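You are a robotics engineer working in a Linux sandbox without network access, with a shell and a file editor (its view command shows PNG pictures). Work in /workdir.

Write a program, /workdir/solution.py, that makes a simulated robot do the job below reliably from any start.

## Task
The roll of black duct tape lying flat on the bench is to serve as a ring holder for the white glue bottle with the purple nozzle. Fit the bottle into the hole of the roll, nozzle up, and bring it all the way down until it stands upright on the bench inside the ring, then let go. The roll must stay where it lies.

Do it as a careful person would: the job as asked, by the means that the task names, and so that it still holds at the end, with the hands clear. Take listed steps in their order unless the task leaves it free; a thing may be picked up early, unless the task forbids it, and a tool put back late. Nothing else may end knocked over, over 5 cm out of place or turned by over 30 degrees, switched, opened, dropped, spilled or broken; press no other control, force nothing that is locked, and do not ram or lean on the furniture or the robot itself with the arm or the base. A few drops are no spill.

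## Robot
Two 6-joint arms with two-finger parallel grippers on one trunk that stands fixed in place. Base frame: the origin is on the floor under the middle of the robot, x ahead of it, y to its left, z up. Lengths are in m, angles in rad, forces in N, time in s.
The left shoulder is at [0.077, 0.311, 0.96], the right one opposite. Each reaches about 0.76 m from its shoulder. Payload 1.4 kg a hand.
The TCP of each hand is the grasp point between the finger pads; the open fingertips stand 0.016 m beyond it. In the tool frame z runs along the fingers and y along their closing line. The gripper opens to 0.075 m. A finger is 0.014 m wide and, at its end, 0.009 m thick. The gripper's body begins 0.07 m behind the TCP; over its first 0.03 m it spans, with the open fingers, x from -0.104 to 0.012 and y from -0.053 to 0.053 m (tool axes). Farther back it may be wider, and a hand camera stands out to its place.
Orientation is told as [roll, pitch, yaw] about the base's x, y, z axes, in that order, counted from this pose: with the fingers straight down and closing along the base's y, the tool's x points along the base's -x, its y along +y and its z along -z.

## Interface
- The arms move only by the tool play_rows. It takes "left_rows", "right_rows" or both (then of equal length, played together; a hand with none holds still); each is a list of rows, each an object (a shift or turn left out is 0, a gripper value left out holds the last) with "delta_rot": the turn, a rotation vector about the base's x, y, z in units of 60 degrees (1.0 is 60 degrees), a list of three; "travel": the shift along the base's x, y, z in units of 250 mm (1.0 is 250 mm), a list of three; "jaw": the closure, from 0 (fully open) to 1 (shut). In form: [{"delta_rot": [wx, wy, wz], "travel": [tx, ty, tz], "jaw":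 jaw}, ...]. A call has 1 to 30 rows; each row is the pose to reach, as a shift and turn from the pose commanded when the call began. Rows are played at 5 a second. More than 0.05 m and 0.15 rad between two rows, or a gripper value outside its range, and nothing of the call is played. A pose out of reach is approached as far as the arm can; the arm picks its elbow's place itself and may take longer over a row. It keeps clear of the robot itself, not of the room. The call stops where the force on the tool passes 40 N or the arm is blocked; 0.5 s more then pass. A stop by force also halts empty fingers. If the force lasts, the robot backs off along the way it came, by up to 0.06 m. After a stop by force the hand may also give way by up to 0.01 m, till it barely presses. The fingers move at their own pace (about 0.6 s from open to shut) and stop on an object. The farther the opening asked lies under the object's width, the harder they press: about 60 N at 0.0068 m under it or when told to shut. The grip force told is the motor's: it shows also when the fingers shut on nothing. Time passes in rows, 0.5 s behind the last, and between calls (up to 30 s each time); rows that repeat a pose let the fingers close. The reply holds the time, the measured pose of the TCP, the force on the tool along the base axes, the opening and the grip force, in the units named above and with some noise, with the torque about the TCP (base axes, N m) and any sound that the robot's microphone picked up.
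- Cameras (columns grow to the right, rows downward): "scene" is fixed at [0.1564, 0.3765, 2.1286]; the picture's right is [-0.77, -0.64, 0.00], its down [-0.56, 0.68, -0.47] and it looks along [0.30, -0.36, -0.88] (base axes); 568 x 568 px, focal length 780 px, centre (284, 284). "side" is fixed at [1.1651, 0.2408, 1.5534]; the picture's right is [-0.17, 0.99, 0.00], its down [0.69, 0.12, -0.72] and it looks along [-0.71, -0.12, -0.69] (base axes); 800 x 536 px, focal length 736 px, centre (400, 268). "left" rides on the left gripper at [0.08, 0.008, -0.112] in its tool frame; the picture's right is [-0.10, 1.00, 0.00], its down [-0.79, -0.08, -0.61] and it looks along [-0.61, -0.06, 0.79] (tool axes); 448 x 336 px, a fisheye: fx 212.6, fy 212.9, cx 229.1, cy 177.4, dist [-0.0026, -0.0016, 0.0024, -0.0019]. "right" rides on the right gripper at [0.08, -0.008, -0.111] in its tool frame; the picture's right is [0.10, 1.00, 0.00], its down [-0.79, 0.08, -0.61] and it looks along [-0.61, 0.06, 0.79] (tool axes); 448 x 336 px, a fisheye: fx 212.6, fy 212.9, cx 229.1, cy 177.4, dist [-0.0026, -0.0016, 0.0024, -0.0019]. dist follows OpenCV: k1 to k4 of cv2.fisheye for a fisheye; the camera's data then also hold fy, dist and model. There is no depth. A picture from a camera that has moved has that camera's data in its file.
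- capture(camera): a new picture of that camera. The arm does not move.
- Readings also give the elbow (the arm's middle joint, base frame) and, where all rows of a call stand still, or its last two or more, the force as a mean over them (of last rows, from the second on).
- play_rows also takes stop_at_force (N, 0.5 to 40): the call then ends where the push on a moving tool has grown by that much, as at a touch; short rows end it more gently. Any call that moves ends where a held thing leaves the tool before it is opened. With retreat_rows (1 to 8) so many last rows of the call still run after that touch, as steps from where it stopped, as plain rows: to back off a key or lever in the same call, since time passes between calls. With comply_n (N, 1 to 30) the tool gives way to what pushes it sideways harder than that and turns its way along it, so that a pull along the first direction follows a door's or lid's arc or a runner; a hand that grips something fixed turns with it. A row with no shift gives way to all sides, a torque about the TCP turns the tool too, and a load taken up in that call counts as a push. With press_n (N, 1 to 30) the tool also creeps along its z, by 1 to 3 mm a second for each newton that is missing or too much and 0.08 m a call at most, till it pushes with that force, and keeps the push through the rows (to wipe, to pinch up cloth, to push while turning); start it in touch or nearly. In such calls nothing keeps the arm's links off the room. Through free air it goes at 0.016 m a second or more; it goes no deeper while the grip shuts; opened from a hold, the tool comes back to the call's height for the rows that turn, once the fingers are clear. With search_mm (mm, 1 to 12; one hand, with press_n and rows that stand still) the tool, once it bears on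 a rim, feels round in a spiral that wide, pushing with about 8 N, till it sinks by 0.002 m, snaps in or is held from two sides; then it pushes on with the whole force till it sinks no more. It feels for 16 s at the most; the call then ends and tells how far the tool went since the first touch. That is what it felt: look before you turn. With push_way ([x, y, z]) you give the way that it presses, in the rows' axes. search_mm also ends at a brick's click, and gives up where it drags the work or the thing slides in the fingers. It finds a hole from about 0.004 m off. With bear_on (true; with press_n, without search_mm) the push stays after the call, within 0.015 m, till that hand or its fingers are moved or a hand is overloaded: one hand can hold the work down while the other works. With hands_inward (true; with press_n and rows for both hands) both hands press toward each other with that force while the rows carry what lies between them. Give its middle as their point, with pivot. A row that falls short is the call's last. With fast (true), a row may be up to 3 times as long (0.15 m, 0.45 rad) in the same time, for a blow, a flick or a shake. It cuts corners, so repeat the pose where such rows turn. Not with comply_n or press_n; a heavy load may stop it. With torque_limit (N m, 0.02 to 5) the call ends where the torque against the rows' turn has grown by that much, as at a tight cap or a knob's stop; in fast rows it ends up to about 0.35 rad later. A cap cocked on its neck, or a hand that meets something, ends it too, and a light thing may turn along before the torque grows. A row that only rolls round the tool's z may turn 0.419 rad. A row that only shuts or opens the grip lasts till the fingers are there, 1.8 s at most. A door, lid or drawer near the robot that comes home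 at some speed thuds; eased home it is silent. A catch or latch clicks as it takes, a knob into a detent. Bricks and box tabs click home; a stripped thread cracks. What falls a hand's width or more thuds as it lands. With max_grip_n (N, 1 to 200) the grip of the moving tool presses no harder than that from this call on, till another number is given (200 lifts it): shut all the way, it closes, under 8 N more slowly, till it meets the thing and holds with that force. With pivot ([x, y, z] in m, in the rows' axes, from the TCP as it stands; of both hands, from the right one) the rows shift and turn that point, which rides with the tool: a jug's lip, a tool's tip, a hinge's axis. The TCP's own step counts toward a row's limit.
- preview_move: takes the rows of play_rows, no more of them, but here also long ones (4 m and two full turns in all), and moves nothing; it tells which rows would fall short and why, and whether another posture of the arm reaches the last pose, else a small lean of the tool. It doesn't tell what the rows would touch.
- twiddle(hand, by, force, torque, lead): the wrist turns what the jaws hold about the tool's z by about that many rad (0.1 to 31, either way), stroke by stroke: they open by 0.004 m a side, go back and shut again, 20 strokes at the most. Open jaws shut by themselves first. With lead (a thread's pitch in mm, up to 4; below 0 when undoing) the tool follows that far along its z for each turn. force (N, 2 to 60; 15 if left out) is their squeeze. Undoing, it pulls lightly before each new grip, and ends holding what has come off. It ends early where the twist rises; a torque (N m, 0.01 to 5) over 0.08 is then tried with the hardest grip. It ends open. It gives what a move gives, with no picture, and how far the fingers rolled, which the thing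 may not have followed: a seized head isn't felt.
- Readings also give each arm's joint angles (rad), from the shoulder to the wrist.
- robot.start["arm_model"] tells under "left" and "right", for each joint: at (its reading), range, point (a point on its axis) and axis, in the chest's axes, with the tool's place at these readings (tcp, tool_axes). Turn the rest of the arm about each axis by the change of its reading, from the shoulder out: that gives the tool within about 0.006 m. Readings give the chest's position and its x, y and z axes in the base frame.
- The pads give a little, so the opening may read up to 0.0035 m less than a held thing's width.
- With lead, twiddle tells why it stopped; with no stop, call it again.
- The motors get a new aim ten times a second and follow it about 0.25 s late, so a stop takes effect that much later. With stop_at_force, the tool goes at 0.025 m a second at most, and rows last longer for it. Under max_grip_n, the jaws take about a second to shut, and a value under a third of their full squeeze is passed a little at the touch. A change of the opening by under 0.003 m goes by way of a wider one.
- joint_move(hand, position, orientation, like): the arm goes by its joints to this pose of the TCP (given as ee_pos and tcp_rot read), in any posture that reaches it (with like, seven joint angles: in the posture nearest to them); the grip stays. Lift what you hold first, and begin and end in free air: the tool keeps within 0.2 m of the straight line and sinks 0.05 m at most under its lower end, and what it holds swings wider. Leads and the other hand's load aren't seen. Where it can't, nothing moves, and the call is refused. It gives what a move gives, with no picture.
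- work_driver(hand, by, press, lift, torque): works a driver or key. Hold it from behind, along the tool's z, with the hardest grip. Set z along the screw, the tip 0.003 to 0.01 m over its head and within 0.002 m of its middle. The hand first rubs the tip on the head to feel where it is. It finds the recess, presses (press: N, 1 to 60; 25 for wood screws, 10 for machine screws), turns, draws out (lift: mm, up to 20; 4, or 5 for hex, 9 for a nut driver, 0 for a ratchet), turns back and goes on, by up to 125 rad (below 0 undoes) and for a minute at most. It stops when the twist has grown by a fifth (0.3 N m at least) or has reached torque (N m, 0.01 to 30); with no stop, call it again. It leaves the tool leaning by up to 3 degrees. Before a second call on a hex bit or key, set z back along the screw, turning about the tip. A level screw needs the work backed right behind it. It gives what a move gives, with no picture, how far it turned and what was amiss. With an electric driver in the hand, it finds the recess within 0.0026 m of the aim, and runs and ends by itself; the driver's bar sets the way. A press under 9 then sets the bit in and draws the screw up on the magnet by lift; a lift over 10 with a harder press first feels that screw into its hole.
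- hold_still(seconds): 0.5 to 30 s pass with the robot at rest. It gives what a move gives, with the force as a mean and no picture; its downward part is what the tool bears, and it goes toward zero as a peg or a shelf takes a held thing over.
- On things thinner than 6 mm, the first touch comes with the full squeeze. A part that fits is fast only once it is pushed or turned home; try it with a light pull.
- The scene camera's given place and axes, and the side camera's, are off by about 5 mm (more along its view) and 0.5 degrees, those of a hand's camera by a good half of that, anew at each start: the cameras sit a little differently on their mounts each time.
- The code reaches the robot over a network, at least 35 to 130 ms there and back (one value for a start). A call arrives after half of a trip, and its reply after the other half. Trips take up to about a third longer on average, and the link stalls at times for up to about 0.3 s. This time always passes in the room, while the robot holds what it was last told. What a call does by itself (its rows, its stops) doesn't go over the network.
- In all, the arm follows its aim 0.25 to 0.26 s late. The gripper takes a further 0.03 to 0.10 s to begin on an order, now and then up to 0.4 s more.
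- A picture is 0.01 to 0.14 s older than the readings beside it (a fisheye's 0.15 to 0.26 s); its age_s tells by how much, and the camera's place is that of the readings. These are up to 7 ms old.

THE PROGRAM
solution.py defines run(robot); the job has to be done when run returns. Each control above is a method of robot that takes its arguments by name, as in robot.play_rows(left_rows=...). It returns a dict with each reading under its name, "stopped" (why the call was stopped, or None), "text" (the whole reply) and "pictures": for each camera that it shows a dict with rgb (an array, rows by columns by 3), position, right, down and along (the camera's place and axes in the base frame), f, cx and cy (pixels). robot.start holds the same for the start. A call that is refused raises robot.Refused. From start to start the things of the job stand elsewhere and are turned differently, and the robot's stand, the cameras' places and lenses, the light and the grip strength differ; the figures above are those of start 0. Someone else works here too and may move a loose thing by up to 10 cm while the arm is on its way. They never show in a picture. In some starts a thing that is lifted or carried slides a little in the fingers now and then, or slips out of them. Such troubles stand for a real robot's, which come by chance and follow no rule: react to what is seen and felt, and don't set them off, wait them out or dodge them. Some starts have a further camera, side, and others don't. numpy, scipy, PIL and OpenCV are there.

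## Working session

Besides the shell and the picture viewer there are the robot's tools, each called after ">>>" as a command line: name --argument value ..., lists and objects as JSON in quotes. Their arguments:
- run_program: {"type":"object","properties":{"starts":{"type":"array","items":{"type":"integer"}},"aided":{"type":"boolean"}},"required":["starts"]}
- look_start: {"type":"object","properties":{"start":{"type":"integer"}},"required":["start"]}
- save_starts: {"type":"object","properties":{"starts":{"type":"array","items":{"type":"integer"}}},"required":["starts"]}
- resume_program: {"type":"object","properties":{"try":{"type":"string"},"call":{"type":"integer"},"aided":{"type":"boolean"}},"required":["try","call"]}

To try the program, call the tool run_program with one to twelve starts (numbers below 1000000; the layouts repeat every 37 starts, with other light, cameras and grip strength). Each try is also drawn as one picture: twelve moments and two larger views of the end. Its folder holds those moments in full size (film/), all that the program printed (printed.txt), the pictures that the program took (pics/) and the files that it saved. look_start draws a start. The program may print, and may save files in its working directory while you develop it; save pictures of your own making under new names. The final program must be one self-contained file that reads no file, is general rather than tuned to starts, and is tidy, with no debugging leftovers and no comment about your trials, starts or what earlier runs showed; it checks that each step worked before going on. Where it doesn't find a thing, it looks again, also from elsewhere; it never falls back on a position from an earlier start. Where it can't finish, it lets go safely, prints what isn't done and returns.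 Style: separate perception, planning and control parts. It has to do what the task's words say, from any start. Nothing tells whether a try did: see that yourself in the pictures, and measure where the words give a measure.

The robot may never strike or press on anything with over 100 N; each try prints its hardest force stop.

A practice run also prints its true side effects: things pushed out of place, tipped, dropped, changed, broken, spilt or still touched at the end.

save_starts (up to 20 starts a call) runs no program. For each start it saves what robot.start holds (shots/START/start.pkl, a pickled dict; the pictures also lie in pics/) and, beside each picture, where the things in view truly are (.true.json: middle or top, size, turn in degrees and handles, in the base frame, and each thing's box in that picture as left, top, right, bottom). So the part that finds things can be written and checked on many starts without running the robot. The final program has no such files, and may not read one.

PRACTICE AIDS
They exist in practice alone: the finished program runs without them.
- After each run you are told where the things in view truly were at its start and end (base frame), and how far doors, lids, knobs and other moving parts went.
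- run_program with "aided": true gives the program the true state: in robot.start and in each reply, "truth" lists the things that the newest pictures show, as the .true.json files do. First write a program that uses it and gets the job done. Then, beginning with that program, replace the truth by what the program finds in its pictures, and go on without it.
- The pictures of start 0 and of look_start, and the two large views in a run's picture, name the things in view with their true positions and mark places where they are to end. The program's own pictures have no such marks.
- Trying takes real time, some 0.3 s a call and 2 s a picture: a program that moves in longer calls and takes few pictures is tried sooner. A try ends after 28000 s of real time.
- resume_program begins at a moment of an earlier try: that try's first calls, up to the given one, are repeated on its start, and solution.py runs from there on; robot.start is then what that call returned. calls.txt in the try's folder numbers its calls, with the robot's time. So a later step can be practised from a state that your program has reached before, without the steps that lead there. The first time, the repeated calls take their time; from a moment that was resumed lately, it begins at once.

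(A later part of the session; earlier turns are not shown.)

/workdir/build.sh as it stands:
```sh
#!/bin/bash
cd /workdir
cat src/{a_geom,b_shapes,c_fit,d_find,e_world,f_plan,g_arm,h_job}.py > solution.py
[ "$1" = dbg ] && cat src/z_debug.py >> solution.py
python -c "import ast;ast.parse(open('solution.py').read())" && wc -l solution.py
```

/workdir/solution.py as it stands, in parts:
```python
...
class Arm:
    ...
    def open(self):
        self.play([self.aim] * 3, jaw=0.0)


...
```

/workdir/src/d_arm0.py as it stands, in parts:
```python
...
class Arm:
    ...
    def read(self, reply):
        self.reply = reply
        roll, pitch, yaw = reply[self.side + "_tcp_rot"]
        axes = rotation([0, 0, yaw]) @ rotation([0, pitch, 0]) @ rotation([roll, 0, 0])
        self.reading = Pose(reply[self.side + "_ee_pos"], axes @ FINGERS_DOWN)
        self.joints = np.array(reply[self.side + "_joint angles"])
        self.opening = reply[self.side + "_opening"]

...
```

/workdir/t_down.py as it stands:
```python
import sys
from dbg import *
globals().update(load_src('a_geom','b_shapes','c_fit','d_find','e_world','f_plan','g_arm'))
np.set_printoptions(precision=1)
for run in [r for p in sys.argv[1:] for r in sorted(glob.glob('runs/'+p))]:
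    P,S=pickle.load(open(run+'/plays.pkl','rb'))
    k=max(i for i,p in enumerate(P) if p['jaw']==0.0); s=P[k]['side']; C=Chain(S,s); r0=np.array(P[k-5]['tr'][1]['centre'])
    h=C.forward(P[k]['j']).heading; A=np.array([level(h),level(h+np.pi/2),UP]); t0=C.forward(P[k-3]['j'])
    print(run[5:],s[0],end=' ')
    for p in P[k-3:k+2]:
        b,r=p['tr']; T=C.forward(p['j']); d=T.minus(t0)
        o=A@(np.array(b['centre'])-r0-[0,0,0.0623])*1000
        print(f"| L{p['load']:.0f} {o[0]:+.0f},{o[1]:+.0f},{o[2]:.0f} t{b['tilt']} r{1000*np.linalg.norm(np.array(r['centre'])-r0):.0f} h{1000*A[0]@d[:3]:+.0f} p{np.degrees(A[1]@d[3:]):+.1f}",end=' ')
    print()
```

>>> run_program --starts '[154,135,148,138,118,119,121,122,123,124]' --aided true

```text
start 154: the program ran to its end; ended at 172 s after 84 calls; force stops 0; side effects: none; picture: runs/029_start154/film.png
truly, at the start (base frame, m): glue bottle middle [0.71, 0.019, 0.887], turned 110.0 degrees; strand board bench top middle [1.067, -0.4, 0.791], turned -90.0 degrees; duct tape roll middle [0.641, -0.101, 0.825], turned -52.0 degrees; pliers handle middle [0.654, -0.27, 0.809], turned to 0.0 degrees (shut 0.0, open 28.0)
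truly, at the end (base frame, m): glue bottle middle [0.643, -0.1, 0.887], turned 147.0 degrees; strand board bench top middle [1.067, -0.4, 0.791], turned -90.0 degrees; duct tape roll middle [0.641, -0.101, 0.825], turned -52.0 degrees; oil dish middle [0.205, -0.575, 0.82], turned -90.0 degrees; paint brush middle [0.36, -0.63, 0.808], turned 94.0 degrees; pencil middle [0.425, -0.605, 0.804], turned -98.0 degrees; seam roller middle [0.619, -0.451, 0.812], turned -122.0 degrees; beeswax block middle [0.275, -0.69, 0.811], turned -78.0 degrees; roller wheel middle [0.658, -0.389, 0.816], turned to -0.2 degrees (shut 0.0, open 360.0); pliers handle middle [0.654, -0.27, 0.809], turned to 0.0 degrees (shut 0.0, open 28.0); eraser middle [0.475, -0.68, 0.806], turned -65.0 degrees; pliers middle [0.68, -0.273, 0.808], turned -121.0 degrees
truly, parts that move: pliers handle turns from 0 (shut) to 28 (open) degrees: 0 at the start, 0 to 0 on the way, 0 at the end; roller wheel turns from 0 (shut) to 360 (open) degrees: -0.2 at the start, -0.2 to -0.2 on the way, -0.2 at the end; tape release button slides from 0 (shut) to 3 (open) mm: -0 at the start, -0 to -0 on the way, -0 at the end; measuring tape slides from 0 (shut) to 50 (open) mm: 44 at the start, 44 to 50 on the way, 50 at the end
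left h0.141 dip5 -44>-4
left h0.084 dip20 -24>-35
Done: the bottle stands upright on the bench inside the roll.

start 135: the program ran to its end; ended at 240 s after 105 calls; force stops 0; side effects: none; picture: runs/029_start135/film.png
truly, at the start (base frame, m): glue bottle middle [0.653, 0.151, 0.887], turned 22.0 degrees; strand board bench top middle [1.067, -0.45, 0.791], turned -90.0 degrees; duct tape roll middle [0.653, -0.15, 0.825], turned -52.0 degrees; pliers handle middle [0.654, -0.32, 0.809], turned to 0.0 degrees (shut 0.0, open 28.0)
truly, at the end (base frame, m): glue bottle middle [0.653, -0.15, 0.887], turned 14.0 degrees; strand board bench top middle [1.067, -0.45, 0.791], turned -90.0 degrees; duct tape roll middle [0.653, -0.15, 0.825], turned -52.0 degrees; oil dish middle [0.205, -0.625, 0.82], turned -90.0 degrees; paint brush middle [0.36, -0.68, 0.808], turned 94.0 degrees; pencil middle [0.425, -0.655, 0.804], turned -98.0 degrees; seam roller middle [0.619, -0.501, 0.812], turned -122.0 degrees; pliers handle middle [0.654, -0.32, 0.809], turned to 0.0 degrees (shut 0.0, open 28.0); roller wheel middle [0.658, -0.439, 0.816], turned to -0.2 degrees (shut 0.0, open 360.0); pliers middle [0.68, -0.323, 0.808], turned -121.0 degrees
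truly, parts that move: pliers handle turns from 0 (shut) to 28 (open) degrees: 0 at the start, 0 to 0 on the way, 0 at the end; roller wheel turns from 0 (shut) to 360 (open) degrees: -0.2 at the start, -0.2 to -0.2 on the way, -0.2 at the end; tape release button slides from 0 (shut) to 3 (open) mm: -0 at the start, -0 to -0 on the way, -0 at the end; measuring tape slides from 0 (shut) to 50 (open) mm: 44 at the start, 44 to 44 on the way, 44 at the end
left h0.141 dip25 -25>-18
right h0.084 dip25 26>13
Setback: the grip closed from 0.041 m to 0.038 m
right h0.084 dip25 26>12
Done: the bottle stands upright on the bench inside the roll.

start 148: the program ran to its end; ended at 173 s after 83 calls; force stops 0; side effects: none; picture: runs/029_start148/film.png
truly, at the start (base frame, m): glue bottle middle [0.666, 0.082, 0.887], turned 83.0 degrees; strand board bench top middle [1.067, -0.45, 0.791], turned -90.0 degrees; duct tape roll middle [0.706, -0.068, 0.825], turned -52.0 degrees; pliers handle middle [0.654, -0.32, 0.809], turned to 0.0 degrees (shut 0.0, open 28.0)
truly, at the end (base frame, m): glue bottle middle [0.707, -0.068, 0.887], turned 22.0 degrees; strand board bench top middle [1.067, -0.45, 0.791], turned -90.0 degrees; duct tape roll middle [0.706, -0.068, 0.825], turned -52.0 degrees; oil dish middle [0.205, -0.625, 0.82], turned -90.0 degrees; pliers handle middle [0.654, -0.32, 0.809], turned to 0.0 degrees (shut 0.0, open 28.0); pencil middle [0.425, -0.655, 0.804], turned -98.0 degrees; paint brush middle [0.36, -0.68, 0.808], turned 94.0 degrees; seam roller middle [0.619, -0.501, 0.812], turned -122.0 degrees; roller wheel middle [0.658, -0.439, 0.816], turned to -0.2 degrees (shut 0.0, open 360.0); pliers middle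 [0.68, -0.323, 0.808], turned -121.0 degrees
truly, parts that move: pliers handle turns from 0 (shut) to 28 (open) degrees: 0 at the start, 0 to 0 on the way, 0 at the end; roller wheel turns from 0 (shut) to 360 (open) degrees: -0.2 at the start, -0.2 to -0.2 on the way, -0.2 at the end; tape release button slides from 0 (shut) to 3 (open) mm: -0 at the start, -0 to -0 on the way, -0 at the end
left h0.141 dip15 9>-44
right h0.084 dip20 27>19
Done: the bottle stands upright on the bench inside the roll.

start 138: the program ran to its end; ended at 108 s after 52 calls; force stops 0; side effects: none; picture: runs/029_start138/film.png
truly, at the start (base frame, m): glue bottle middle [0.586, 0.121, 0.887], turned 24.0 degrees; strand board bench top middle [1.067, -0.4, 0.791], turned -90.0 degrees; duct tape roll middle [0.605, -0.053, 0.825], turned -52.0 degrees
truly, at the end (base frame, m): glue bottle middle [0.606, -0.053, 0.887], turned 22.0 degrees; strand board bench top middle [1.067, -0.4, 0.791], turned -90.0 degrees; duct tape roll middle [0.605, -0.053, 0.825], turned -52.0 degrees; oil dish middle [0.205, -0.575, 0.82], turned -90.0 degrees; paint brush middle [0.36, -0.63, 0.808], turned 94.0 degrees; pencil middle [0.425, -0.605, 0.804], turned -98.0 degrees; seam roller middle [0.619, -0.451, 0.812], turned -122.0 degrees; beeswax block middle [0.275, -0.69, 0.811], turned -78.0 degrees; roller wheel middle [0.658, -0.389, 0.816], turned to -0.2 degrees (shut 0.0, open 360.0); pliers handle middle [0.654, -0.27, 0.809], turned to 0.0 degrees (shut 0.0, open 28.0); eraser middle [0.475, -0.68, 0.806], turned -65.0 degrees; pliers middle [0.68, -0.273, 0.808], turned -121.0 degrees
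truly, parts that move: pliers handle turns from 0 (shut) to 28 (open) degrees: 0 at the start, 0 to 0 on the way, 0 at the end; roller wheel turns from 0 (shut) to 360 (open) degrees: -0.2 at the start, -0.2 to -0.2 on the way, -0.2 at the end
right h0.084 dip25 29>24
Done: the bottle stands upright on the bench inside the roll.

start 118: the program ran to its end; ended at 106 s after 51 calls; force stops 0; side effects: none; picture: runs/029_start118/film.png
truly, at the start (base frame, m): glue bottle middle [0.678, 0.126, 0.887], turned 24.0 degrees; strand board bench top middle [1.017, -0.4, 0.791], turned -90.0 degrees; duct tape roll middle [0.56, -0.031, 0.825], turned -52.0 degrees; pliers handle middle [0.604, -0.27, 0.809], turned to 0.0 degrees (shut 0.0, open 28.0)
truly, at the end (base frame, m): glue bottle middle [0.561, -0.032, 0.887], turned -16.0 degrees; strand board bench top middle [1.017, -0.4, 0.791], turned -90.0 degrees; duct tape roll middle [0.56, -0.031, 0.825], turned -52.0 degrees; pencil middle [0.375, -0.605, 0.804], turned -98.0 degrees; oil dish middle [0.155, -0.575, 0.82], turned -90.0 degrees; paint brush middle [0.31, -0.63, 0.808], turned 94.0 degrees; seam roller middle [0.57, -0.451, 0.812], turned -122.0 degrees; roller wheel middle [0.609, -0.388, 0.816], turned to -0.2 degrees (shut 0.0, open 360.0); pliers handle middle [0.604, -0.27, 0.809], turned to 0.0 degrees (shut 0.0, open 28.0); beeswax block middle [0.225, -0.69, 0.811], turned -78.0 degrees; pliers middle [0.63, -0.273, 0.808], turned -120.0 degrees; eraser middle [0.425, -0.68, 0.806], turned -65.0 degrees; tape measure middle [0.623, -0.558, 0.817], turned -21.0 degrees; tape release button middle [0.646, -0.531, 0.817], slid to -0.0 (shut 0.0, open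 0.003)
truly, parts that move: pliers handle turns from 0 (shut) to 28 (open) degrees: 0 at the start, 0 to 0 on the way, 0 at the end; roller wheel turns from 0 (shut) to 360 (open) degrees: -0.2 at the start, -0.2 to -0.2 on the way, -0.2 at the end; tape release button slides from 0 (shut) to 3 (open) mm: -0 at the start, -0 to -0 on the way, -0 at the end
left h0.084 dip25 14>-24
Done: the bottle stands upright on the bench inside the roll.

start 119: the program ran to its end; ended at 122 s after 55 calls; force stops 0; side effects: none; picture: runs/029_start119/film.png
truly, at the start (base frame, m): glue bottle middle [0.591, 0.166, 0.887], turned 100.0 degrees; strand board bench top middle [1.067, -0.4, 0.791], turned -90.0 degrees; duct tape roll middle [0.631, -0.062, 0.825], turned -52.0 degrees
truly, at the end (base frame, m): glue bottle middle [0.632, -0.063, 0.887], turned 149.0 degrees; strand board bench top middle [1.067, -0.4, 0.791], turned -90.0 degrees; duct tape roll middle [0.631, -0.062, 0.825], turned -52.0 degrees; oil dish middle [0.205, -0.575, 0.82], turned -90.0 degrees; paint brush middle [0.36, -0.63, 0.808], turned 94.0 degrees; pencil middle [0.425, -0.605, 0.804], turned -98.0 degrees; beeswax block middle [0.275, -0.69, 0.811], turned -78.0 degrees; seam roller middle [0.619, -0.451, 0.812], turned -122.0 degrees; roller wheel middle [0.658, -0.389, 0.816], turned to -0.2 degrees (shut 0.0, open 360.0); eraser middle [0.475, -0.68, 0.806], turned -65.0 degrees; pliers handle middle [0.654, -0.27, 0.809], turned to 0.0 degrees (shut 0.0, open 28.0); pliers middle [0.68, -0.273, 0.808], turned -121.0 degrees
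truly, parts that move: pliers handle turns from 0 (shut) to 28 (open) degrees: 0 at the start, 0 to 0 on the way, 0 at the end; roller wheel turns from 0 (shut) to 360 (open) degrees: -0.2 at the start, -0.2 to -0.2 on the way, -0.2 at the end; tape release button slides from 0 (shut) to 3 (open) mm: -0 at the start, -0 to -0 on the way, -0 at the end
left h0.084 dip25 -74>-33
Done: the bottle stands upright on the bench inside the roll.

start 121: the program ran to its end; ended at 108 s after 57 calls; force stops 0; side effects: none; picture: runs/029_start121/film.png
truly, at the start (base frame, m): glue bottle middle [0.575, 0.25, 0.887], turned 24.0 degrees; strand board bench top middle [1.017, -0.35, 0.791], turned -90.0 degrees; duct tape roll middle [0.604, -0.043, 0.825], turned -52.0 degrees; pliers handle middle [0.604, -0.22, 0.809], turned to 0.0 degrees (shut 0.0, open 28.0); pliers middle [0.63, -0.223, 0.808], turned -120.0 degrees
truly, at the end (base frame, m): glue bottle middle [0.602, -0.042, 0.887], turned -13.0 degrees; strand board bench top middle [1.017, -0.35, 0.791], turned -90.0 degrees; duct tape roll middle [0.604, -0.043, 0.825], turned -52.0 degrees; pencil middle [0.375, -0.555, 0.804], turned -98.0 degrees; paint brush middle [0.31, -0.58, 0.808], turned 94.0 degrees; oil dish middle [0.155, -0.525, 0.82], turned -90.0 degrees; seam roller middle [0.57, -0.401, 0.812], turned -122.0 degrees; beeswax block middle [0.225, -0.64, 0.811], turned -78.0 degrees; eraser middle [0.425, -0.63, 0.806], turned -65.0 degrees; roller wheel middle [0.609, -0.338, 0.816], turned to -0.2 degrees (shut 0.0, open 360.0); pliers handle middle [0.604, -0.22, 0.809], turned to 0.0 degrees (shut 0.0, open 28.0); tape measure middle [0.623, -0.508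, 0.817], turned -21.0 degrees; pliers middle [0.63, -0.223, 0.808], turned -120.0 degrees; tape release button middle [0.646, -0.481, 0.817], slid to -0.0 (shut 0.0, open 0.003); sponge middle [0.31, -0.75, 0.816]; spray bottle middle [0.135, -0.76, 0.935], turned 10.0 degrees
truly, parts that move: pliers handle turns from 0 (shut) to 28 (open) degrees: 0 at the start, 0 to 0 on the way, 0 at the end; roller wheel turns from 0 (shut) to 360 (open) degrees: -0.2 at the start, -0.2 to -0.2 on the way, -0.2 at the end; tape release button slides from 0 (shut) to 3 (open) mm: -0 at the start, -0 to -0 on the way, -0 at the end; measuring tape slides from 0 (shut) to 50 (open) mm: 44 at the start, 44 to 44 on the way, 44 at the end
left h0.084 dip25 15>-22
Done: the bottle stands upright on the bench inside the roll.

start 122: the program ran to its end; ended at 99 s after 48 calls; force stops 0; side effects: none; picture: runs/029_start122/film.png
truly, at the start (base frame, m): glue bottle middle [0.706, 0.178, 0.887], turned 12.0 degrees; strand board bench top middle [1.067, -0.35, 0.791], turned -90.0 degrees; duct tape roll middle [0.627, -0.013, 0.825], turned -52.0 degrees
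truly, at the end (base frame, m): glue bottle middle [0.627, -0.014, 0.887], turned -8.0 degrees; strand board bench top middle [1.067, -0.35, 0.791], turned -90.0 degrees; duct tape roll middle [0.627, -0.013, 0.825], turned -52.0 degrees; paint brush middle [0.36, -0.58, 0.808], turned 94.0 degrees; pencil middle [0.425, -0.555, 0.804], turned -98.0 degrees; seam roller middle [0.619, -0.401, 0.812], turned -122.0 degrees; eraser middle [0.475, -0.63, 0.806], turned -65.0 degrees; roller wheel middle [0.658, -0.339, 0.816], turned to -0.2 degrees (shut 0.0, open 360.0); pliers handle middle [0.654, -0.22, 0.809], turned to 0.0 degrees (shut 0.0, open 28.0)
truly, parts that move: pliers handle turns from 0 (shut) to 28 (open) degrees: 0 at the start, 0 to 0 on the way, 0 at the end; roller wheel turns from 0 (shut) to 360 (open) degrees: -0.2 at the start, -0.2 to -0.2 on the way, -0.2 at the end; tape release button slides from 0 (shut) to 3 (open) mm: -0 at the start, -0 to -0 on the way, -0 at the end; measuring tape slides from 0 (shut) to 50 (open) mm: 44 at the start, 44 to 44 on the way, 44 at the end
left h0.084 dip25 -0>-18
Done: the bottle stands upright on the bench inside the roll.

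start 123: the program ran to its end; ended at 105 s after 52 calls; force stops 0; side effects: none; picture: runs/029_start123/film.png
truly, at the start (base frame, m): glue bottle middle [0.614, -0.019, 0.887], turned -120.0 degrees; strand board bench top middle [1.067, -0.45, 0.791], turned -90.0 degrees; duct tape roll middle [0.655, -0.142, 0.825], turned -52.0 degrees; pliers handle middle [0.654, -0.32, 0.809], turned to 0.0 degrees (shut 0.0, open 28.0)
truly, at the end (base frame, m): glue bottle middle [0.655, -0.141, 0.887], turned -152.0 degrees; strand board bench top middle [1.067, -0.45, 0.791], turned -90.0 degrees; duct tape roll middle [0.655, -0.142, 0.825], turned -52.0 degrees; oil dish middle [0.205, -0.625, 0.82], turned -90.0 degrees; pencil middle [0.425, -0.655, 0.804], turned -98.0 degrees; paint brush middle [0.36, -0.68, 0.808], turned 94.0 degrees; seam roller middle [0.619, -0.501, 0.812], turned -122.0 degrees; pliers handle middle [0.654, -0.32, 0.809], turned to 0.0 degrees (shut 0.0, open 28.0); roller wheel middle [0.658, -0.439, 0.816], turned to -0.2 degrees (shut 0.0, open 360.0); pliers middle [0.68, -0.323, 0.808], turned -121.0 degrees
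truly, parts that move: pliers handle turns from 0 (shut) to 28 (open) degrees: 0 at the start, 0 to 0 on the way, 0 at the end; roller wheel turns from 0 (shut) to 360 (open) degrees: -0.2 at the start, -0.2 to -0.2 on the way, -0.2 at the end
right h0.084 dip25 57>25
Done: the bottle stands upright on the bench inside the roll.

start 124: the program ran to its end; ended at 258 s after 116 calls; force stops 0; side effects: none; picture: runs/029_start124/film.png
truly, at the start (base frame, m): glue bottle middle [0.75, 0.158, 0.887], turned -122.0 degrees; strand board bench top middle [1.117, -0.45, 0.791], turned -90.0 degrees; duct tape roll middle [0.703, -0.151, 0.825], turned -52.0 degrees
truly, at the end (base frame, m): glue bottle middle [0.706, -0.151, 0.887], turned -158.0 degrees; strand board bench top middle [1.117, -0.45, 0.791], turned -90.0 degrees; duct tape roll middle [0.703, -0.151, 0.825], turned -52.0 degrees; oil dish middle [0.255, -0.625, 0.82], turned -90.0 degrees; paint brush middle [0.41, -0.68, 0.808], turned 94.0 degrees; pencil middle [0.475, -0.655, 0.804], turned -98.0 degrees
truly, parts that move: pliers handle turns from 0 (shut) to 28 (open) degrees: 0 at the start, 0 to 0 on the way, 0 at the end; roller wheel turns from 0 (shut) to 360 (open) degrees: -0.2 at the start, -0.2 to -0.2 on the way, -0.2 at the end; tape release button slides from 0 (shut) to 3 (open) mm: -0 at the start, -0 to -0 on the way, -0 at the end
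left h0.141 dip5 9>-28
Setback: the grip closed from 0.029 m to 0.013 m
left h0.141 dip5 -3>-28
right h0.084 dip20 21>13
Done: the bottle stands upright on the bench inside the roll.
```

```bash
cd /workdir && python stats.py '029_*' | cut -c1-110; python t_down.py '029_*' | cut -d'|' -f1,2,3,5; python t_res.py '029*'; python t_clear.py '029*'
```

```text
029_start118 t106 roll0 end1 tilt2 minz99 hov[1] looks11 minroll0.32 minbot0.34 err3.6 stops 0 setbacks 0 Done
029_start119 t122 roll0 end1 tilt3 minz99 hov[3, 1] looks11 minroll0.48 minbot0.39 err10.0 stops 0 setbacks 0 
029_start121 t108 roll0 end2 tilt1 minz99 hov[2, 1] looks13 minroll0.37 minbot0.33 err5.8 stops 0 setbacks 0 D
029_start122 t99 roll0 end1 tilt1 minz99 hov[1] looks11 minroll0.45 minbot0.46 err1.9 stops 0 setbacks 0 Done:
029_start123 t105 roll0 end1 tilt1 minz99 hov[5, 4] looks11 minroll0.44 minbot0.41 err4.1 stops 0 setbacks 0 D
029_start124 t258 roll0 end3 tilt2 minz99 hov[2, 0] looks25 minroll0.27 minbot0.37 err4.5 stops 0 setbacks 1 D
029_start135 t240 roll0 end0 tilt3 minz99 hov[4] looks23 minroll0.27 minbot0.36 err5.3 stops 0 setbacks 1 Done
029_start138 t108 roll0 end1 tilt1 minz99 hov[1] looks12 minroll0.39 minbot0.40 err3.9 stops 0 setbacks 0 Done
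029_start148 t173 roll0 end1 tilt3 minz99 hov[6, 4] looks18 minroll0.43 minbot0.43 err2.2 stops 0 setbacks 0 D
029_start154 t172 roll0 end2 tilt4 minz99 hov[5, 3] looks18 minroll0.45 minbot0.38 err5.3 stops 0 setbacks 0 D
029_start118 l | L3 -1,-1,35 t1 r0 h+0 p+0.0 | L3 -1,-1,1 t1 r0 h-1 p-0.9 | L0 +1,-1,-0 t0 r0 h-1 p-0.7 
029_start119 l | L3 -2,-1,31 t0 r0 h+0 p+0.0 | L3 -1,-0,1 t1 r0 h+0 p-1.7 | L0 +1,-0,-0 t0 r0 h+0 p-1.5 
029_start121 l | L3 -2,+0,34 t1 r0 h+0 p+0.0 | L3 -2,+0,1 t1 r0 h+1 p-0.3 | L0 -2,+0,-0 t0 r0 h-0 p+0.3 
029_start122 l | L3 -2,-2,35 t1 r0 h+0 p+0.0 | L3 -2,-1,1 t1 r0 h+0 p-0.5 | L0 +0,-1,-0 t0 r0 h-0 p-0.2 
029_start123 r | L3 -0,+1,35 t0 r0 h+0 p+0.0 | L3 +0,+1,1 t1 r0 h-0 p-0.7 | L0 +0,+1,-0 t0 r0 h-0 p-0.2 
029_start124 r | L3 -1,+0,34 t2 r0 h+0 p+0.0 | L3 -1,+0,1 t2 r0 h+0 p-0.6 | L0 +3,-1,-0 t0 r0 h-0 p-0.3 
029_start135 r | L3 +0,+0,29 t1 r0 h+0 p+0.0 | L3 -1,+0,1 t1 r0 h-0 p-0.8 | L0 +0,+0,-0 t0 r0 h-1 p-0.5 
029_start138 r | L3 +0,+0,34 t0 r0 h+0 p+0.0 | L3 +0,+0,1 t1 r0 h+0 p-0.9 | L0 +1,-0,-0 t0 r0 h-0 p-0.6 
029_start148 r | L3 -1,+0,37 t1 r0 h+0 p+0.0 | L3 -1,+0,1 t1 r0 h+0 p-0.5 | L0 +1,-0,-0 t0 r0 h-0 p-0.4 
029_start154 l | L3 -4,+2,33 t1 r0 h+0 p+0.0 | L3 -2,+3,1 t2 r0 h+1 p-1.0 | L0 +1,+2,-0 t0 r0 h+1 p-0.9 
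raise 10 z err [-0.8 -0.7  2.  13.  16.2] xy [1.5 2.7 3. ] true foot [70. 70. 72. 74. 74.]
cross 10 z err [ 0.7  0.9  3.4 15.6 16.4] xy [1.3 2.9 3.7] true foot [57. 58. 62. 67. 67.]
low 95 z err [-3.  -2.   1.   6.3 18.3] xy [1.1 2.5 4.3] true foot [ 3.  7. 12. 16. 19.]
again 6 z err [-1.1 -0.4  7.7 13.  13.1] xy [1.2 2.  2.1] true foot [56. 57. 62. 64. 65.]
fastest pitch joint per row in crossings [0.023 0.04  0.04  0.041 0.042 0.042]
bottle median 61 [('029_start138', 53, 93.5), ('029_start124', 55, 242.6), ('029_start123', 57, 91.2), ('029_start135', 58, 226.9), ('029_start118', 60, 92.5), ('029_start148', 61, 86.7)]
roll median 19 [('029_start124', 11, 194.4), ('029_start148', 12, 114.3), ('029_start123', 16, 36.6), ('029_start138', 17, 82.9), ('029_start121', 18, 84.2), ('029_start118', 19, 82.2)]
hands median 80 [('029_start135', 59, 100.6), ('029_start118', 65, 10.7), ('029_start119', 69, 105.1), ('029_start121', 71, 92.9), ('029_start138', 76, 30.2), ('029_start122', 80, 73.5)]
bench median 26 [('029_start154', 7, 113.6), ('029_start124', 13, 194.4), ('029_start148', 15, 114.3), ('029_start138', 23, 30.2), ('029_start119', 25, 42.4), ('029_start135', 26, 107.0)]
```

```bash
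cd /workdir && ./build.sh && wc -l solution.py && python3 -c "import ast;ast.parse(open('solution.py').read());print('ok')" && grep -n -i "truth\|debug\|SCENARIO\|open(\|pickle\|imwrite" solution.py; ls
```

```text
1391 solution.py
1391 solution.py
ok
1109:    def open(self):
1334:        arm.open()
an1.py
an2.py
an3.py
an4.py
an5.py
base.py
build.sh
cal0.py
cal1.py
cal_ims.pkl
cal_poses.pkl
dbg.py
edit.py
exp1.py
exp2.py
exp3.py
exp4.py
mk_test.py
mont.py
old
pics
pl.py
reach.py
rep.py
runs
seq.py
shots
show.py
slips.py
solution.py
src
start0
stats.py
summ.py
t_cap.py
t_clear.py
t_down.py
t_find.py
t_find2.py
t_moved.py
t_over.py
t_plan.py
t_res.py
t_slip.py
tune1.py
v
```

```bash
cd /workdir && sed -n 1,460p solution.py
```

```text
"""Stands the glue bottle in the hole of the duct tape roll.

Perception fits solid models of the bottle and the roll to the edges in the pictures. The same fit
tells where the hands truly are, for their motors read some degrees off.
Planning chooses an arm and a grip. Where the bottle's flat sides face the wrong way, it is first
turned by its cap.
Control has one hand carry the bottle while the other hand's camera watches from the side, and it
checks each step by the pictures and by the opening of the fingers.
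"""

import cv2
import numpy as np

# ----------------------------------------------------------------------------
# Geometry
# ----------------------------------------------------------------------------

UP = np.array([0.0, 0.0, 1.0])
FINGERS_DOWN = np.diag([-1.0, 1.0, -1.0])


def rotation(vector):
    return cv2.Rodrigues(np.asarray(vector, float))[0]


def rotation_vector(matrix):
    axis = 0.5 * np.array([matrix[2, 1] - matrix[1, 2], matrix[0, 2] - matrix[2, 0],
                           matrix[1, 0] - matrix[0, 1]])
    sine, cosine = np.linalg.norm(axis), 0.5 * (np.trace(matrix) - 1)
    if cosine < -0.99:
        return cv2.Rodrigues(np.ascontiguousarray(matrix))[0].ravel()
    return axis if sine < 1e-9 else axis * np.arctan2(sine, cosine) / sine


def squared_up(axes):
    """The rotation nearest to axes that were rounded."""
    left, _, right = np.linalg.svd(axes)
    return left @ right


def unit(vectors):
    return vectors / np.maximum(np.linalg.norm(vectors, axis=-1, keepdims=True), 1e-12)


def level(angle):
    """Horizontal unit vector with this compass angle."""
    return np.array([np.cos(angle), np.sin(angle), 0.0])


def bearing(vector):
    return np.arctan2(vector[1], vector[0])


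def wrap(angle, period=2 * np.pi):
    return (angle + period / 2) % period - period / 2


class Pose:
    """A place p and axes R (columns)."""

    def __init__(self, p=(0.0, 0.0, 0.0), R=None):
        self.p = np.array(p, float)
        self.R = np.eye(3) if R is None else np.array(R, float)

    def __matmul__(self, other):
        return Pose(self.R @ other.p + self.p, self.R @ other.R)

    def inverse(self):
        return Pose(-self.R.T @ self.p, self.R.T)

    def apply(self, points):
        return np.asarray(points) @ self.R.T + self.p

    def moved(self, shift=(0.0, 0.0, 0.0), turn=(0.0, 0.0, 0.0)):
        return Pose(self.p + shift, rotation(turn) @ self.R)

    def turned_about(self, point, turn):
        return Pose(point + rotation(turn) @ (self.p - point), rotation(turn) @ self.R)

    def minus(self, other):
        """Shift and turn that lead from the other pose to this one."""
        return np.r_[self.p - other.p, rotation_vector(self.R @ other.R.T)]

    def toward(self, other, share):
        step = share * other.minus(self)
        return self.moved(step[:3], step[3:])

    @property
    def yaw(self):
        return bearing(self.R[:, 0])

    @property
    def heading(self):
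        """Of a tool: the compass angle that its fingers point to."""
        return bearing(np.cross(self.R[:, 1], UP))

    @property
    def tilt(self):
        return np.arccos(np.clip(self.R[2, 2], -1, 1))


def steps_between(start, goal, stride):
    """Poses on the straight way to the goal, a stride apart at most; 1 rad counts as 0.3 m."""
    change = goal.minus(start)
    count = int(max(np.linalg.norm(change[:3]), 0.3 * np.linalg.norm(change[3:])) / stride) + 1
    return [start.toward(goal, k / count) for k in range(1, count + 1)]


def upright(place, yaw=0.0):
    return Pose(place, rotation(yaw * UP))


def tool_pose(place, heading, dip):
    """Fingers along the heading, dipping below the horizontal, closing horizontally."""
    return Pose(place, rotation(heading * UP) @ rotation([0, dip - np.pi / 2, 0]) @ FINGERS_DOWN)


def backed(tool, back, rise):
    """A tool's pose drawn back level against its heading, and raised."""
    return tool.moved(rise * UP - back * level(tool.heading))


def distance(a, b):
    """Horizontal distance between two places."""
    return np.linalg.norm((a - b)[..., :2], axis=-1)


class Chain:
    """Kinematics of one arm, as its motors read it."""

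    def __init__(self, start, side):
        model = start["arm_model"][side]
        chest = Pose(start["chest position"], np.array(start["chest axes"]).T)
        self.home = np.array(model["at"])
        self.limits = np.array(model["range"])
        self.points = chest.apply(model["point"])
        self.axes = unit(np.array(model["axis"]) @ chest.R.T)
        self.tool = chest @ Pose(model["tcp"], squared_up(np.array(model["tool_axes"]).T))
        self.root = self.points[0]

    def links(self, joints):
        """The tool's pose, and a point and the direction of every joint's axis."""
        frame, points, axes = Pose(), [], []
        for point, axis, change in zip(self.points, self.axes, joints - self.home):
            points.append(frame.apply(point))
            axes.append(frame.R @ axis)
            turn = rotation(axis * change)
            frame = frame @ Pose(point - turn @ point, turn)
        return frame @ self.tool, np.array(points), np.array(axes)

    def forward(self, joints):
        return self.links(joints)[0]

    def spare_reach(self, joints):
        """How much farther from the shoulder the wrist could go."""
        shoulder, elbow, wrist = self.links(joints)[1][[1, 3, 4]]
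        return np.linalg.norm(elbow - shoulder) + np.linalg.norm(wrist - elbow) - np.linalg.norm(wrist - shoulder)

    def inverse(self, goal, seed=None):
        """Joint angles for the goal, or None where it is out of reach."""
        joints, miss = np.array(self.home if seed is None else seed), np.inf
        for _ in range(40):
            pose, points, axes = self.links(joints)
            error = goal.minus(pose) * [1, 1, 1, 0.3, 0.3, 0.3]
            last, miss = miss, np.linalg.norm(error)
            if miss < 5e-5:
                return joints
            if miss > last:
                break
            jacobian = np.vstack([np.cross(axes, pose.p - points).T, 0.3 * axes.T])
            step = jacobian.T @ np.linalg.solve(jacobian @ jacobian.T + 2e-5 * np.eye(6), error)
            step *= min(1.0, 0.4 / max(np.abs(step).max(), 1e-9))
            joints = np.clip(joints + step, *self.limits.T)
        return None


# ----------------------------------------------------------------------------
# Shapes of the things
# ----------------------------------------------------------------------------

# What an edge looks like, going from its inner to its outer side.
ANY_STEP, PURPLE_ENDS, DARK_ENDS, BROWN_ENDS = range(4)


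class Loft:
    """A solid of stacked superellipses: rows of height, half length, half width, exponent."""

    def __init__(self, rows, hole=0.0):
        self.rows, self.hole = np.array(rows), hole
        self.height = self.rows[-1, 0]
        self.centre = 0.5 * self.height * UP
        self.radius = np.hypot(0.5 * self.height, self.rows[:, 1].max())
        angles = np.linspace(0, 2 * np.pi, 121)
        points, normals = [], []
        for low, high in zip(self.rows[:-1], self.rows[1:]):
            count = 2 + int(np.linalg.norm((high - low)[:3]) / 0.0025)
            strip = np.array([self.section(row, angles) for row in np.linspace(low, high, count)])
            points.append(strip)
            normals.append(unit(np.cross(np.gradient(strip, axis=1), np.gradient(strip, axis=0))))
        ends = np.ones_like(points[0][:1]) * UP
        self.points = np.concatenate([points[0][:1], *points, points[-1][-1:]])
        self.normals = np.concatenate([-ends, *normals, ends])
        self.marks = []

    @staticmethod
    def section(row, angles):
        z, a, b, n = row
        x, y = np.cos(angles), np.sin(angles)
        scale = (np.abs(x) ** n + np.abs(y) ** n) ** (-1 / n)
        return np.stack(np.broadcast_arrays(a * scale * x, b * scale * y, z), axis=-1)

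    def row_at(self, z):
        return [z] + [np.interp(z, self.rows[:, 0], column) for column in self.rows.T[1:]]

    def contains(self, points):
        x, y, z = np.moveaxis(points, -1, 0)
        _, a, b, n = self.row_at(z)
        return ((z > 0) & (z < self.height) & (x * x + y * y >= self.hole ** 2)
                & (np.abs(x / a) ** n + np.abs(y / b) ** n < 1))

    def mark(self, points, facing, outward, kind):
        """Adds a line on the surface where the colour changes."""
        self.marks.append((points, np.gradient(points, axis=0), facing + 0 * points,
                           outward + 0 * points, kind))

    def outline_kind(self, points):
        raise NotImplementedError

    def is_round(self, kinds):
        """Which edges look the same from every side."""
        raise NotImplementedError

    def edges(self, eye):
        """Points of the outline and the marks seen from the eye, the way across each, its kind."""
        facing = np.sum(self.normals * (eye - self.points), axis=-1)
        points, across = [], []
        for a, b in ((np.s_[:, :-1], np.s_[:, 1:]), (np.s_[:-1], np.s_[1:])):
            flips = facing[a] * facing[b] < 0
            share = (facing[a][flips] / (facing[a][flips] - facing[b][flips]))[:, None]
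            points.append((1 - share) * self.points[a][flips] + share * self.points[b][flips])
            across.append((1 - share) * self.normals[a][flips] + share * self.normals[b][flips])
        kinds = [self.outline_kind(part) for part in points]
        for line, tangent, normal, outward, kind in self.marks:
            sight = unit(eye - line)
            way = np.cross(tangent, sight)
            way *= np.sign(np.sum(way * outward, axis=1))[:, None]
            seen = np.sum(sight * normal, axis=1) > 0.25
            points.append(line[seen])
            across.append(way[seen])
            kinds.append(np.full(seen.sum(), kind))
        return np.concatenate(points), unit(np.concatenate(across)), np.concatenate(kinds)


class BottleShape(Loft):
    """The glue bottle: origin under its middle, x along its long side."""

    ROWS = [(0.0000, 0.0298, 0.0165, 2.65), (0.0015, 0.0319, 0.0188, 2.65), (0.0045, 0.0326, 0.0206, 2.65),
            (0.0120, 0.0330, 0.0209, 2.65), (0.0920, 0.0332, 0.0210, 2.65), (0.0970, 0.0326, 0.0206, 2.65),
            (0.1020, 0.0305, 0.0192, 2.65), (0.1080, 0.0266, 0.0168, 2.55), (0.1150, 0.0215, 0.0153, 2.50),
            (0.1220, 0.0168, 0.0145, 2.20), (0.1280, 0.0133, 0.0130, 2.00), (0.1329, 0.0122, 0.0122, 2.00),
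            (0.1334, 0.0147, 0.0147, 2.00), (0.1482, 0.0147, 0.0147, 2.00), (0.1513, 0.0074, 0.0074, 2.00),
            (0.1750, 0.0028, 0.0028, 2.00)]
    CAP_BOTTOM, CAP_MIDDLE = 0.1334, 0.141
    # The two labels: angle round the body of the middle and to each side, lower and upper edge.
    LABELS = [(-np.pi / 2, 1.097, 0.0132, 0.0882), (np.pi / 2, 0.936, 0.0161, 0.0769)]

    def __init__(self):
        super().__init__(self.ROWS)
        for side, half, bottom, top in self.LABELS:
            for z, way in ((bottom, -UP), (top, UP)):
                line = self.section(self.row_at(z), side + np.linspace(-half, half, 36))
                self.mark(line, unit(np.cross(np.gradient(line, axis=0), UP)), way, DARK_ENDS)
            for sign in (-1, 1):
                heights = np.linspace(bottom + 0.002, top - 0.002, 36)
                line = self.section(self.row_at(heights), side + sign * half)
                onward = self.section(self.row_at(heights), side + sign * half + 0.01) - line
                self.mark(line, unit(np.cross(onward, UP)), sign * onward, DARK_ENDS)
        rim = self.section(self.row_at(self.CAP_BOTTOM), np.linspace(0, 2 * np.pi, 60))
        self.mark(rim, unit(rim * [1, 1, 0]), -UP, PURPLE_ENDS)

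    def outline_kind(self, points):
        return np.where(points[:, 2] > self.CAP_BOTTOM - 1e-4, PURPLE_ENDS, ANY_STEP)

    def is_round(self, kinds):
        return kinds == PURPLE_ENDS


class RollShape(Loft):
    """The tape roll: origin under the middle of its hole."""

    OUTER, CORE, HOLE, HEIGHT = 0.0480, 0.0399, 0.0370, 0.0497

    def __init__(self):
        super().__init__([(z, self.OUTER, self.OUTER, 2.0) for z in (0.0, self.HEIGHT)], self.HOLE)
        for radius, kind in ((self.CORE, BROWN_ENDS), (self.HOLE, DARK_ENDS)):
            line = self.section((self.HEIGHT, radius, radius, 2.0), np.linspace(0, 2 * np.pi, 120))
            self.mark(line, UP, line * [1, 1, 0], kind)
        rim = self.section(self.rows[-1], np.linspace(0, 2 * np.pi, 120))
        self.mark(rim, unit(rim * [1, 1, 0]), UP, DARK_ENDS)

    def outline_kind(self, points):
        return np.full(len(points), DARK_ENDS)

    def is_round(self, kinds):
        return np.full(len(kinds), True)


class HandShape:
    """A rough solid of a gripper in its tool frame, for what it hides and what it may touch."""

    centre, radius = np.array([-0.01, 0.0, -0.09]), 0.15
    CAMERA = np.array([0.08, 0.0, -0.12])
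    # Balls that enclose the open fingers, the body, the wrist and the camera: x, y, z, radius.
    BALLS = np.array([(0.0, 0.043, 0.006, 0.012), (0.0, -0.043, 0.006, 0.012),
                      (-0.015, 0.045, -0.035, 0.028), (-0.015, -0.045, -0.035, 0.028),
                      (-0.075, 0.03, -0.1, 0.04), (-0.075, -0.03, -0.1, 0.04),
                      (-0.02, 0.03, -0.1, 0.04), (-0.02, -0.03, -0.1, 0.04),
                      (-0.045, 0.0, -0.17, 0.05), (-0.07, 0.0, -0.23, 0.06),
                      (0.035, 0.0, -0.14, 0.025), (*CAMERA, 0.028)])

    def __init__(self, opening):
        self.opening = opening

    def contains(self, points):
        x, y, z = np.moveaxis(points, -1, 0)
        back = (0.016 - z) / 0.086
        beside = np.abs(y) - self.opening / 2
        fingers = ((back > -0.03) & (back < 1) & (x < 0.008 + 0.008 * back) & (x > -0.008 - 0.06 * back)
                   & (beside > 0) & (beside < 0.010 + 0.03 * back))
        body = (z < -0.068) & (z > -0.2) & (x < 0.018) & (x > -0.104) & (np.abs(y) < 0.06)
        return fingers | body | (np.linalg.norm(points - self.CAMERA, axis=-1) < 0.022)


BOTTLE, ROLL = BottleShape(), RollShape()


# ----------------------------------------------------------------------------
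# Perception: fitting the shapes to pictures
# ----------------------------------------------------------------------------

class Body:
    """Something with a pose, which may ride on another body. A shape makes it show in pictures."""

    def __init__(self, pose, shape=None, carrier=None):
        self.shape, self.carrier = shape, carrier
        self.pose = pose

    @property
    def pose(self):
        return self.carrier.pose @ self.local if self.carrier else self.local

    @pose.setter
    def pose(self, pose):
        self.local = self.carrier.pose.inverse() @ pose if self.carrier else pose

    def ride_on(self, carrier):
        pose, self.carrier = self.pose, carrier
        self.pose = pose

    def lineage(self):
        return [self] + (self.carrier.lineage() if self.carrier else [])


def slack(shift, turn):
    """How far a pose may be off: along and about x, y and z."""
    return np.r_[np.broadcast_to(shift, 3), np.broadcast_to(turn, 3)]


def camera_pose(picture):
    axes = np.column_stack([picture["right"], picture["down"], picture["along"]])
    return Pose(picture["position"], squared_up(axes))


class View(Body):
    """A picture with its camera; the pose's axes are right, down and along."""

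    def __init__(self, picture, pose, carrier=None):
        super().__init__(pose, carrier=carrier)
        self.focal = np.array([picture["f"], picture.get("fy", picture["f"])], float)
        self.middle = np.array([picture["cx"], picture["cy"]], float) - 0.5
        self.fisheye = picture.get("model") == "fisheye"
        self.dist = np.array(picture.get("dist", ()), float)
        self.rgb = picture["rgb"]
        red, green, blue = np.moveaxis(cv2.GaussianBlur(self.rgb.astype(np.float32), (0, 0), 0.6), -1, 0)
        grey = (red + green + blue) / 3
        purple = np.clip(np.minimum(blue - green, 2 * (red - green)) / (blue + 25), 0, 1)
        brown = np.clip((red - blue) / (red + 25), 0, 1)
        self.layers = np.dstack([grey / 255, purple, brown])

    def project(self, points):
        local = self.pose.inverse().apply(points)
        if self.fisheye:
            off = np.maximum(np.hypot(local[..., 0], local[..., 1]), 1e-9)
            angle = np.arctan2(off, local[..., 2])
            scale = angle * np.polyval(np.r_[self.dist[::-1], 1], np.minimum(angle, 1.3) ** 2) / off
        else:
            scale = 1 / np.maximum(local[..., 2], 1e-3)
        return local[..., :2] * scale[..., None] * self.focal + self.middle

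    def shows(self, pixels, margin=3):
        height, width = self.layers.shape[:2]
        inside = np.all((pixels > margin) & (pixels < np.array([width, height]) - 1 - margin), axis=-1)
        if self.fisheye:
            inside &= np.linalg.norm(pixels - self.middle, axis=-1) < 0.49 * width - margin
        return inside

    def sample(self, pixels):
        grid = pixels.reshape(len(pixels), -1, 2).astype(np.float32)
        values = cv2.remap(self.layers, grid, None, cv2.INTER_LINEAR, borderMode=cv2.BORDER_REPLICATE)
        return values.reshape(pixels.shape[:-1] + (3,))


def hidden(eye, points, bodies):
    """Which points lie behind one of the bodies."""
    result = np.zeros(len(points), bool)
    for body in bodies:
        frame, shape = body.pose.inverse(), body.shape
        local = frame.apply(points)
        sight = frame.apply(eye) - local
        length = np.linalg.norm(sight, axis=1)
        sight /= length[:, None]
        middle = np.sum((shape.centre - local) * sight, axis=1)
        half = shape.radius ** 2 - np.sum((shape.centre - local) ** 2, axis=1) + middle ** 2
        half = np.sqrt(np.maximum(half, 0))
        near, far = np.maximum(middle - half, 0.002), np.minimum(middle + half, length - 0.04)
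        rays = np.flatnonzero((far > near) & ~result)
        steps = np.linspace(near[rays], far[rays], 28, axis=1)
        result[rays] = shape.contains(local[rays, None] + steps[..., None] * sight[rays, None]).any(axis=1)
    return result


def step_height(change, brightness, kinds):
    """How much a change of a view's layers across an edge looks like that kind of edge."""
    grey, purple, brown = np.moveaxis(change, -1, 0)
    grey = grey / (0.25 + 0.5 * brightness)
    return np.choose(kinds, [
        np.sqrt(grey ** 2 + 0.2 * (purple ** 2 + brown ** 2)),
        np.maximum(-purple, 0) * (0.6 + 2 * np.abs(grey)),
        np.maximum(grey, 0),
        np.maximum(-brown - grey, 0) * (brown < 0)])


class Edges:
    """A thing's edges as one view should show them, and the picture's steps near each."""

    def __init__(self, view, thing, scenery, reach=5):
        self.view, self.thing = view, thing
        local, across, kinds = thing.shape.edges(thing.pose.inverse().apply(view.pose.p))
        pixels = view.project(thing.pose.apply(local))
        keep = np.unique(np.round(pixels / 2.5).astype(int) @ [4, 40000] + kinds, return_index=True)[1]
        keep = keep[view.shows(pixels[keep])]
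        outside = thing.pose.apply(local[keep] + 0.0008 * across[keep])
        keep = keep[~hidden(view.pose.p, outside, {thing, *scenery})]
        self.local, self.across, self.kinds, self.pixels = local[keep], across[keep], kinds[keep], pixels[keep]
        self.count = len(keep)
        self.normals = unit(view.project(thing.pose.apply(self.local + 0.0005 * self.across)) - self.pixels)
        self.reach = reach
        self.offsets = self.strength = np.zeros((0, 1))
        if self.count:
            self.find_steps()
```

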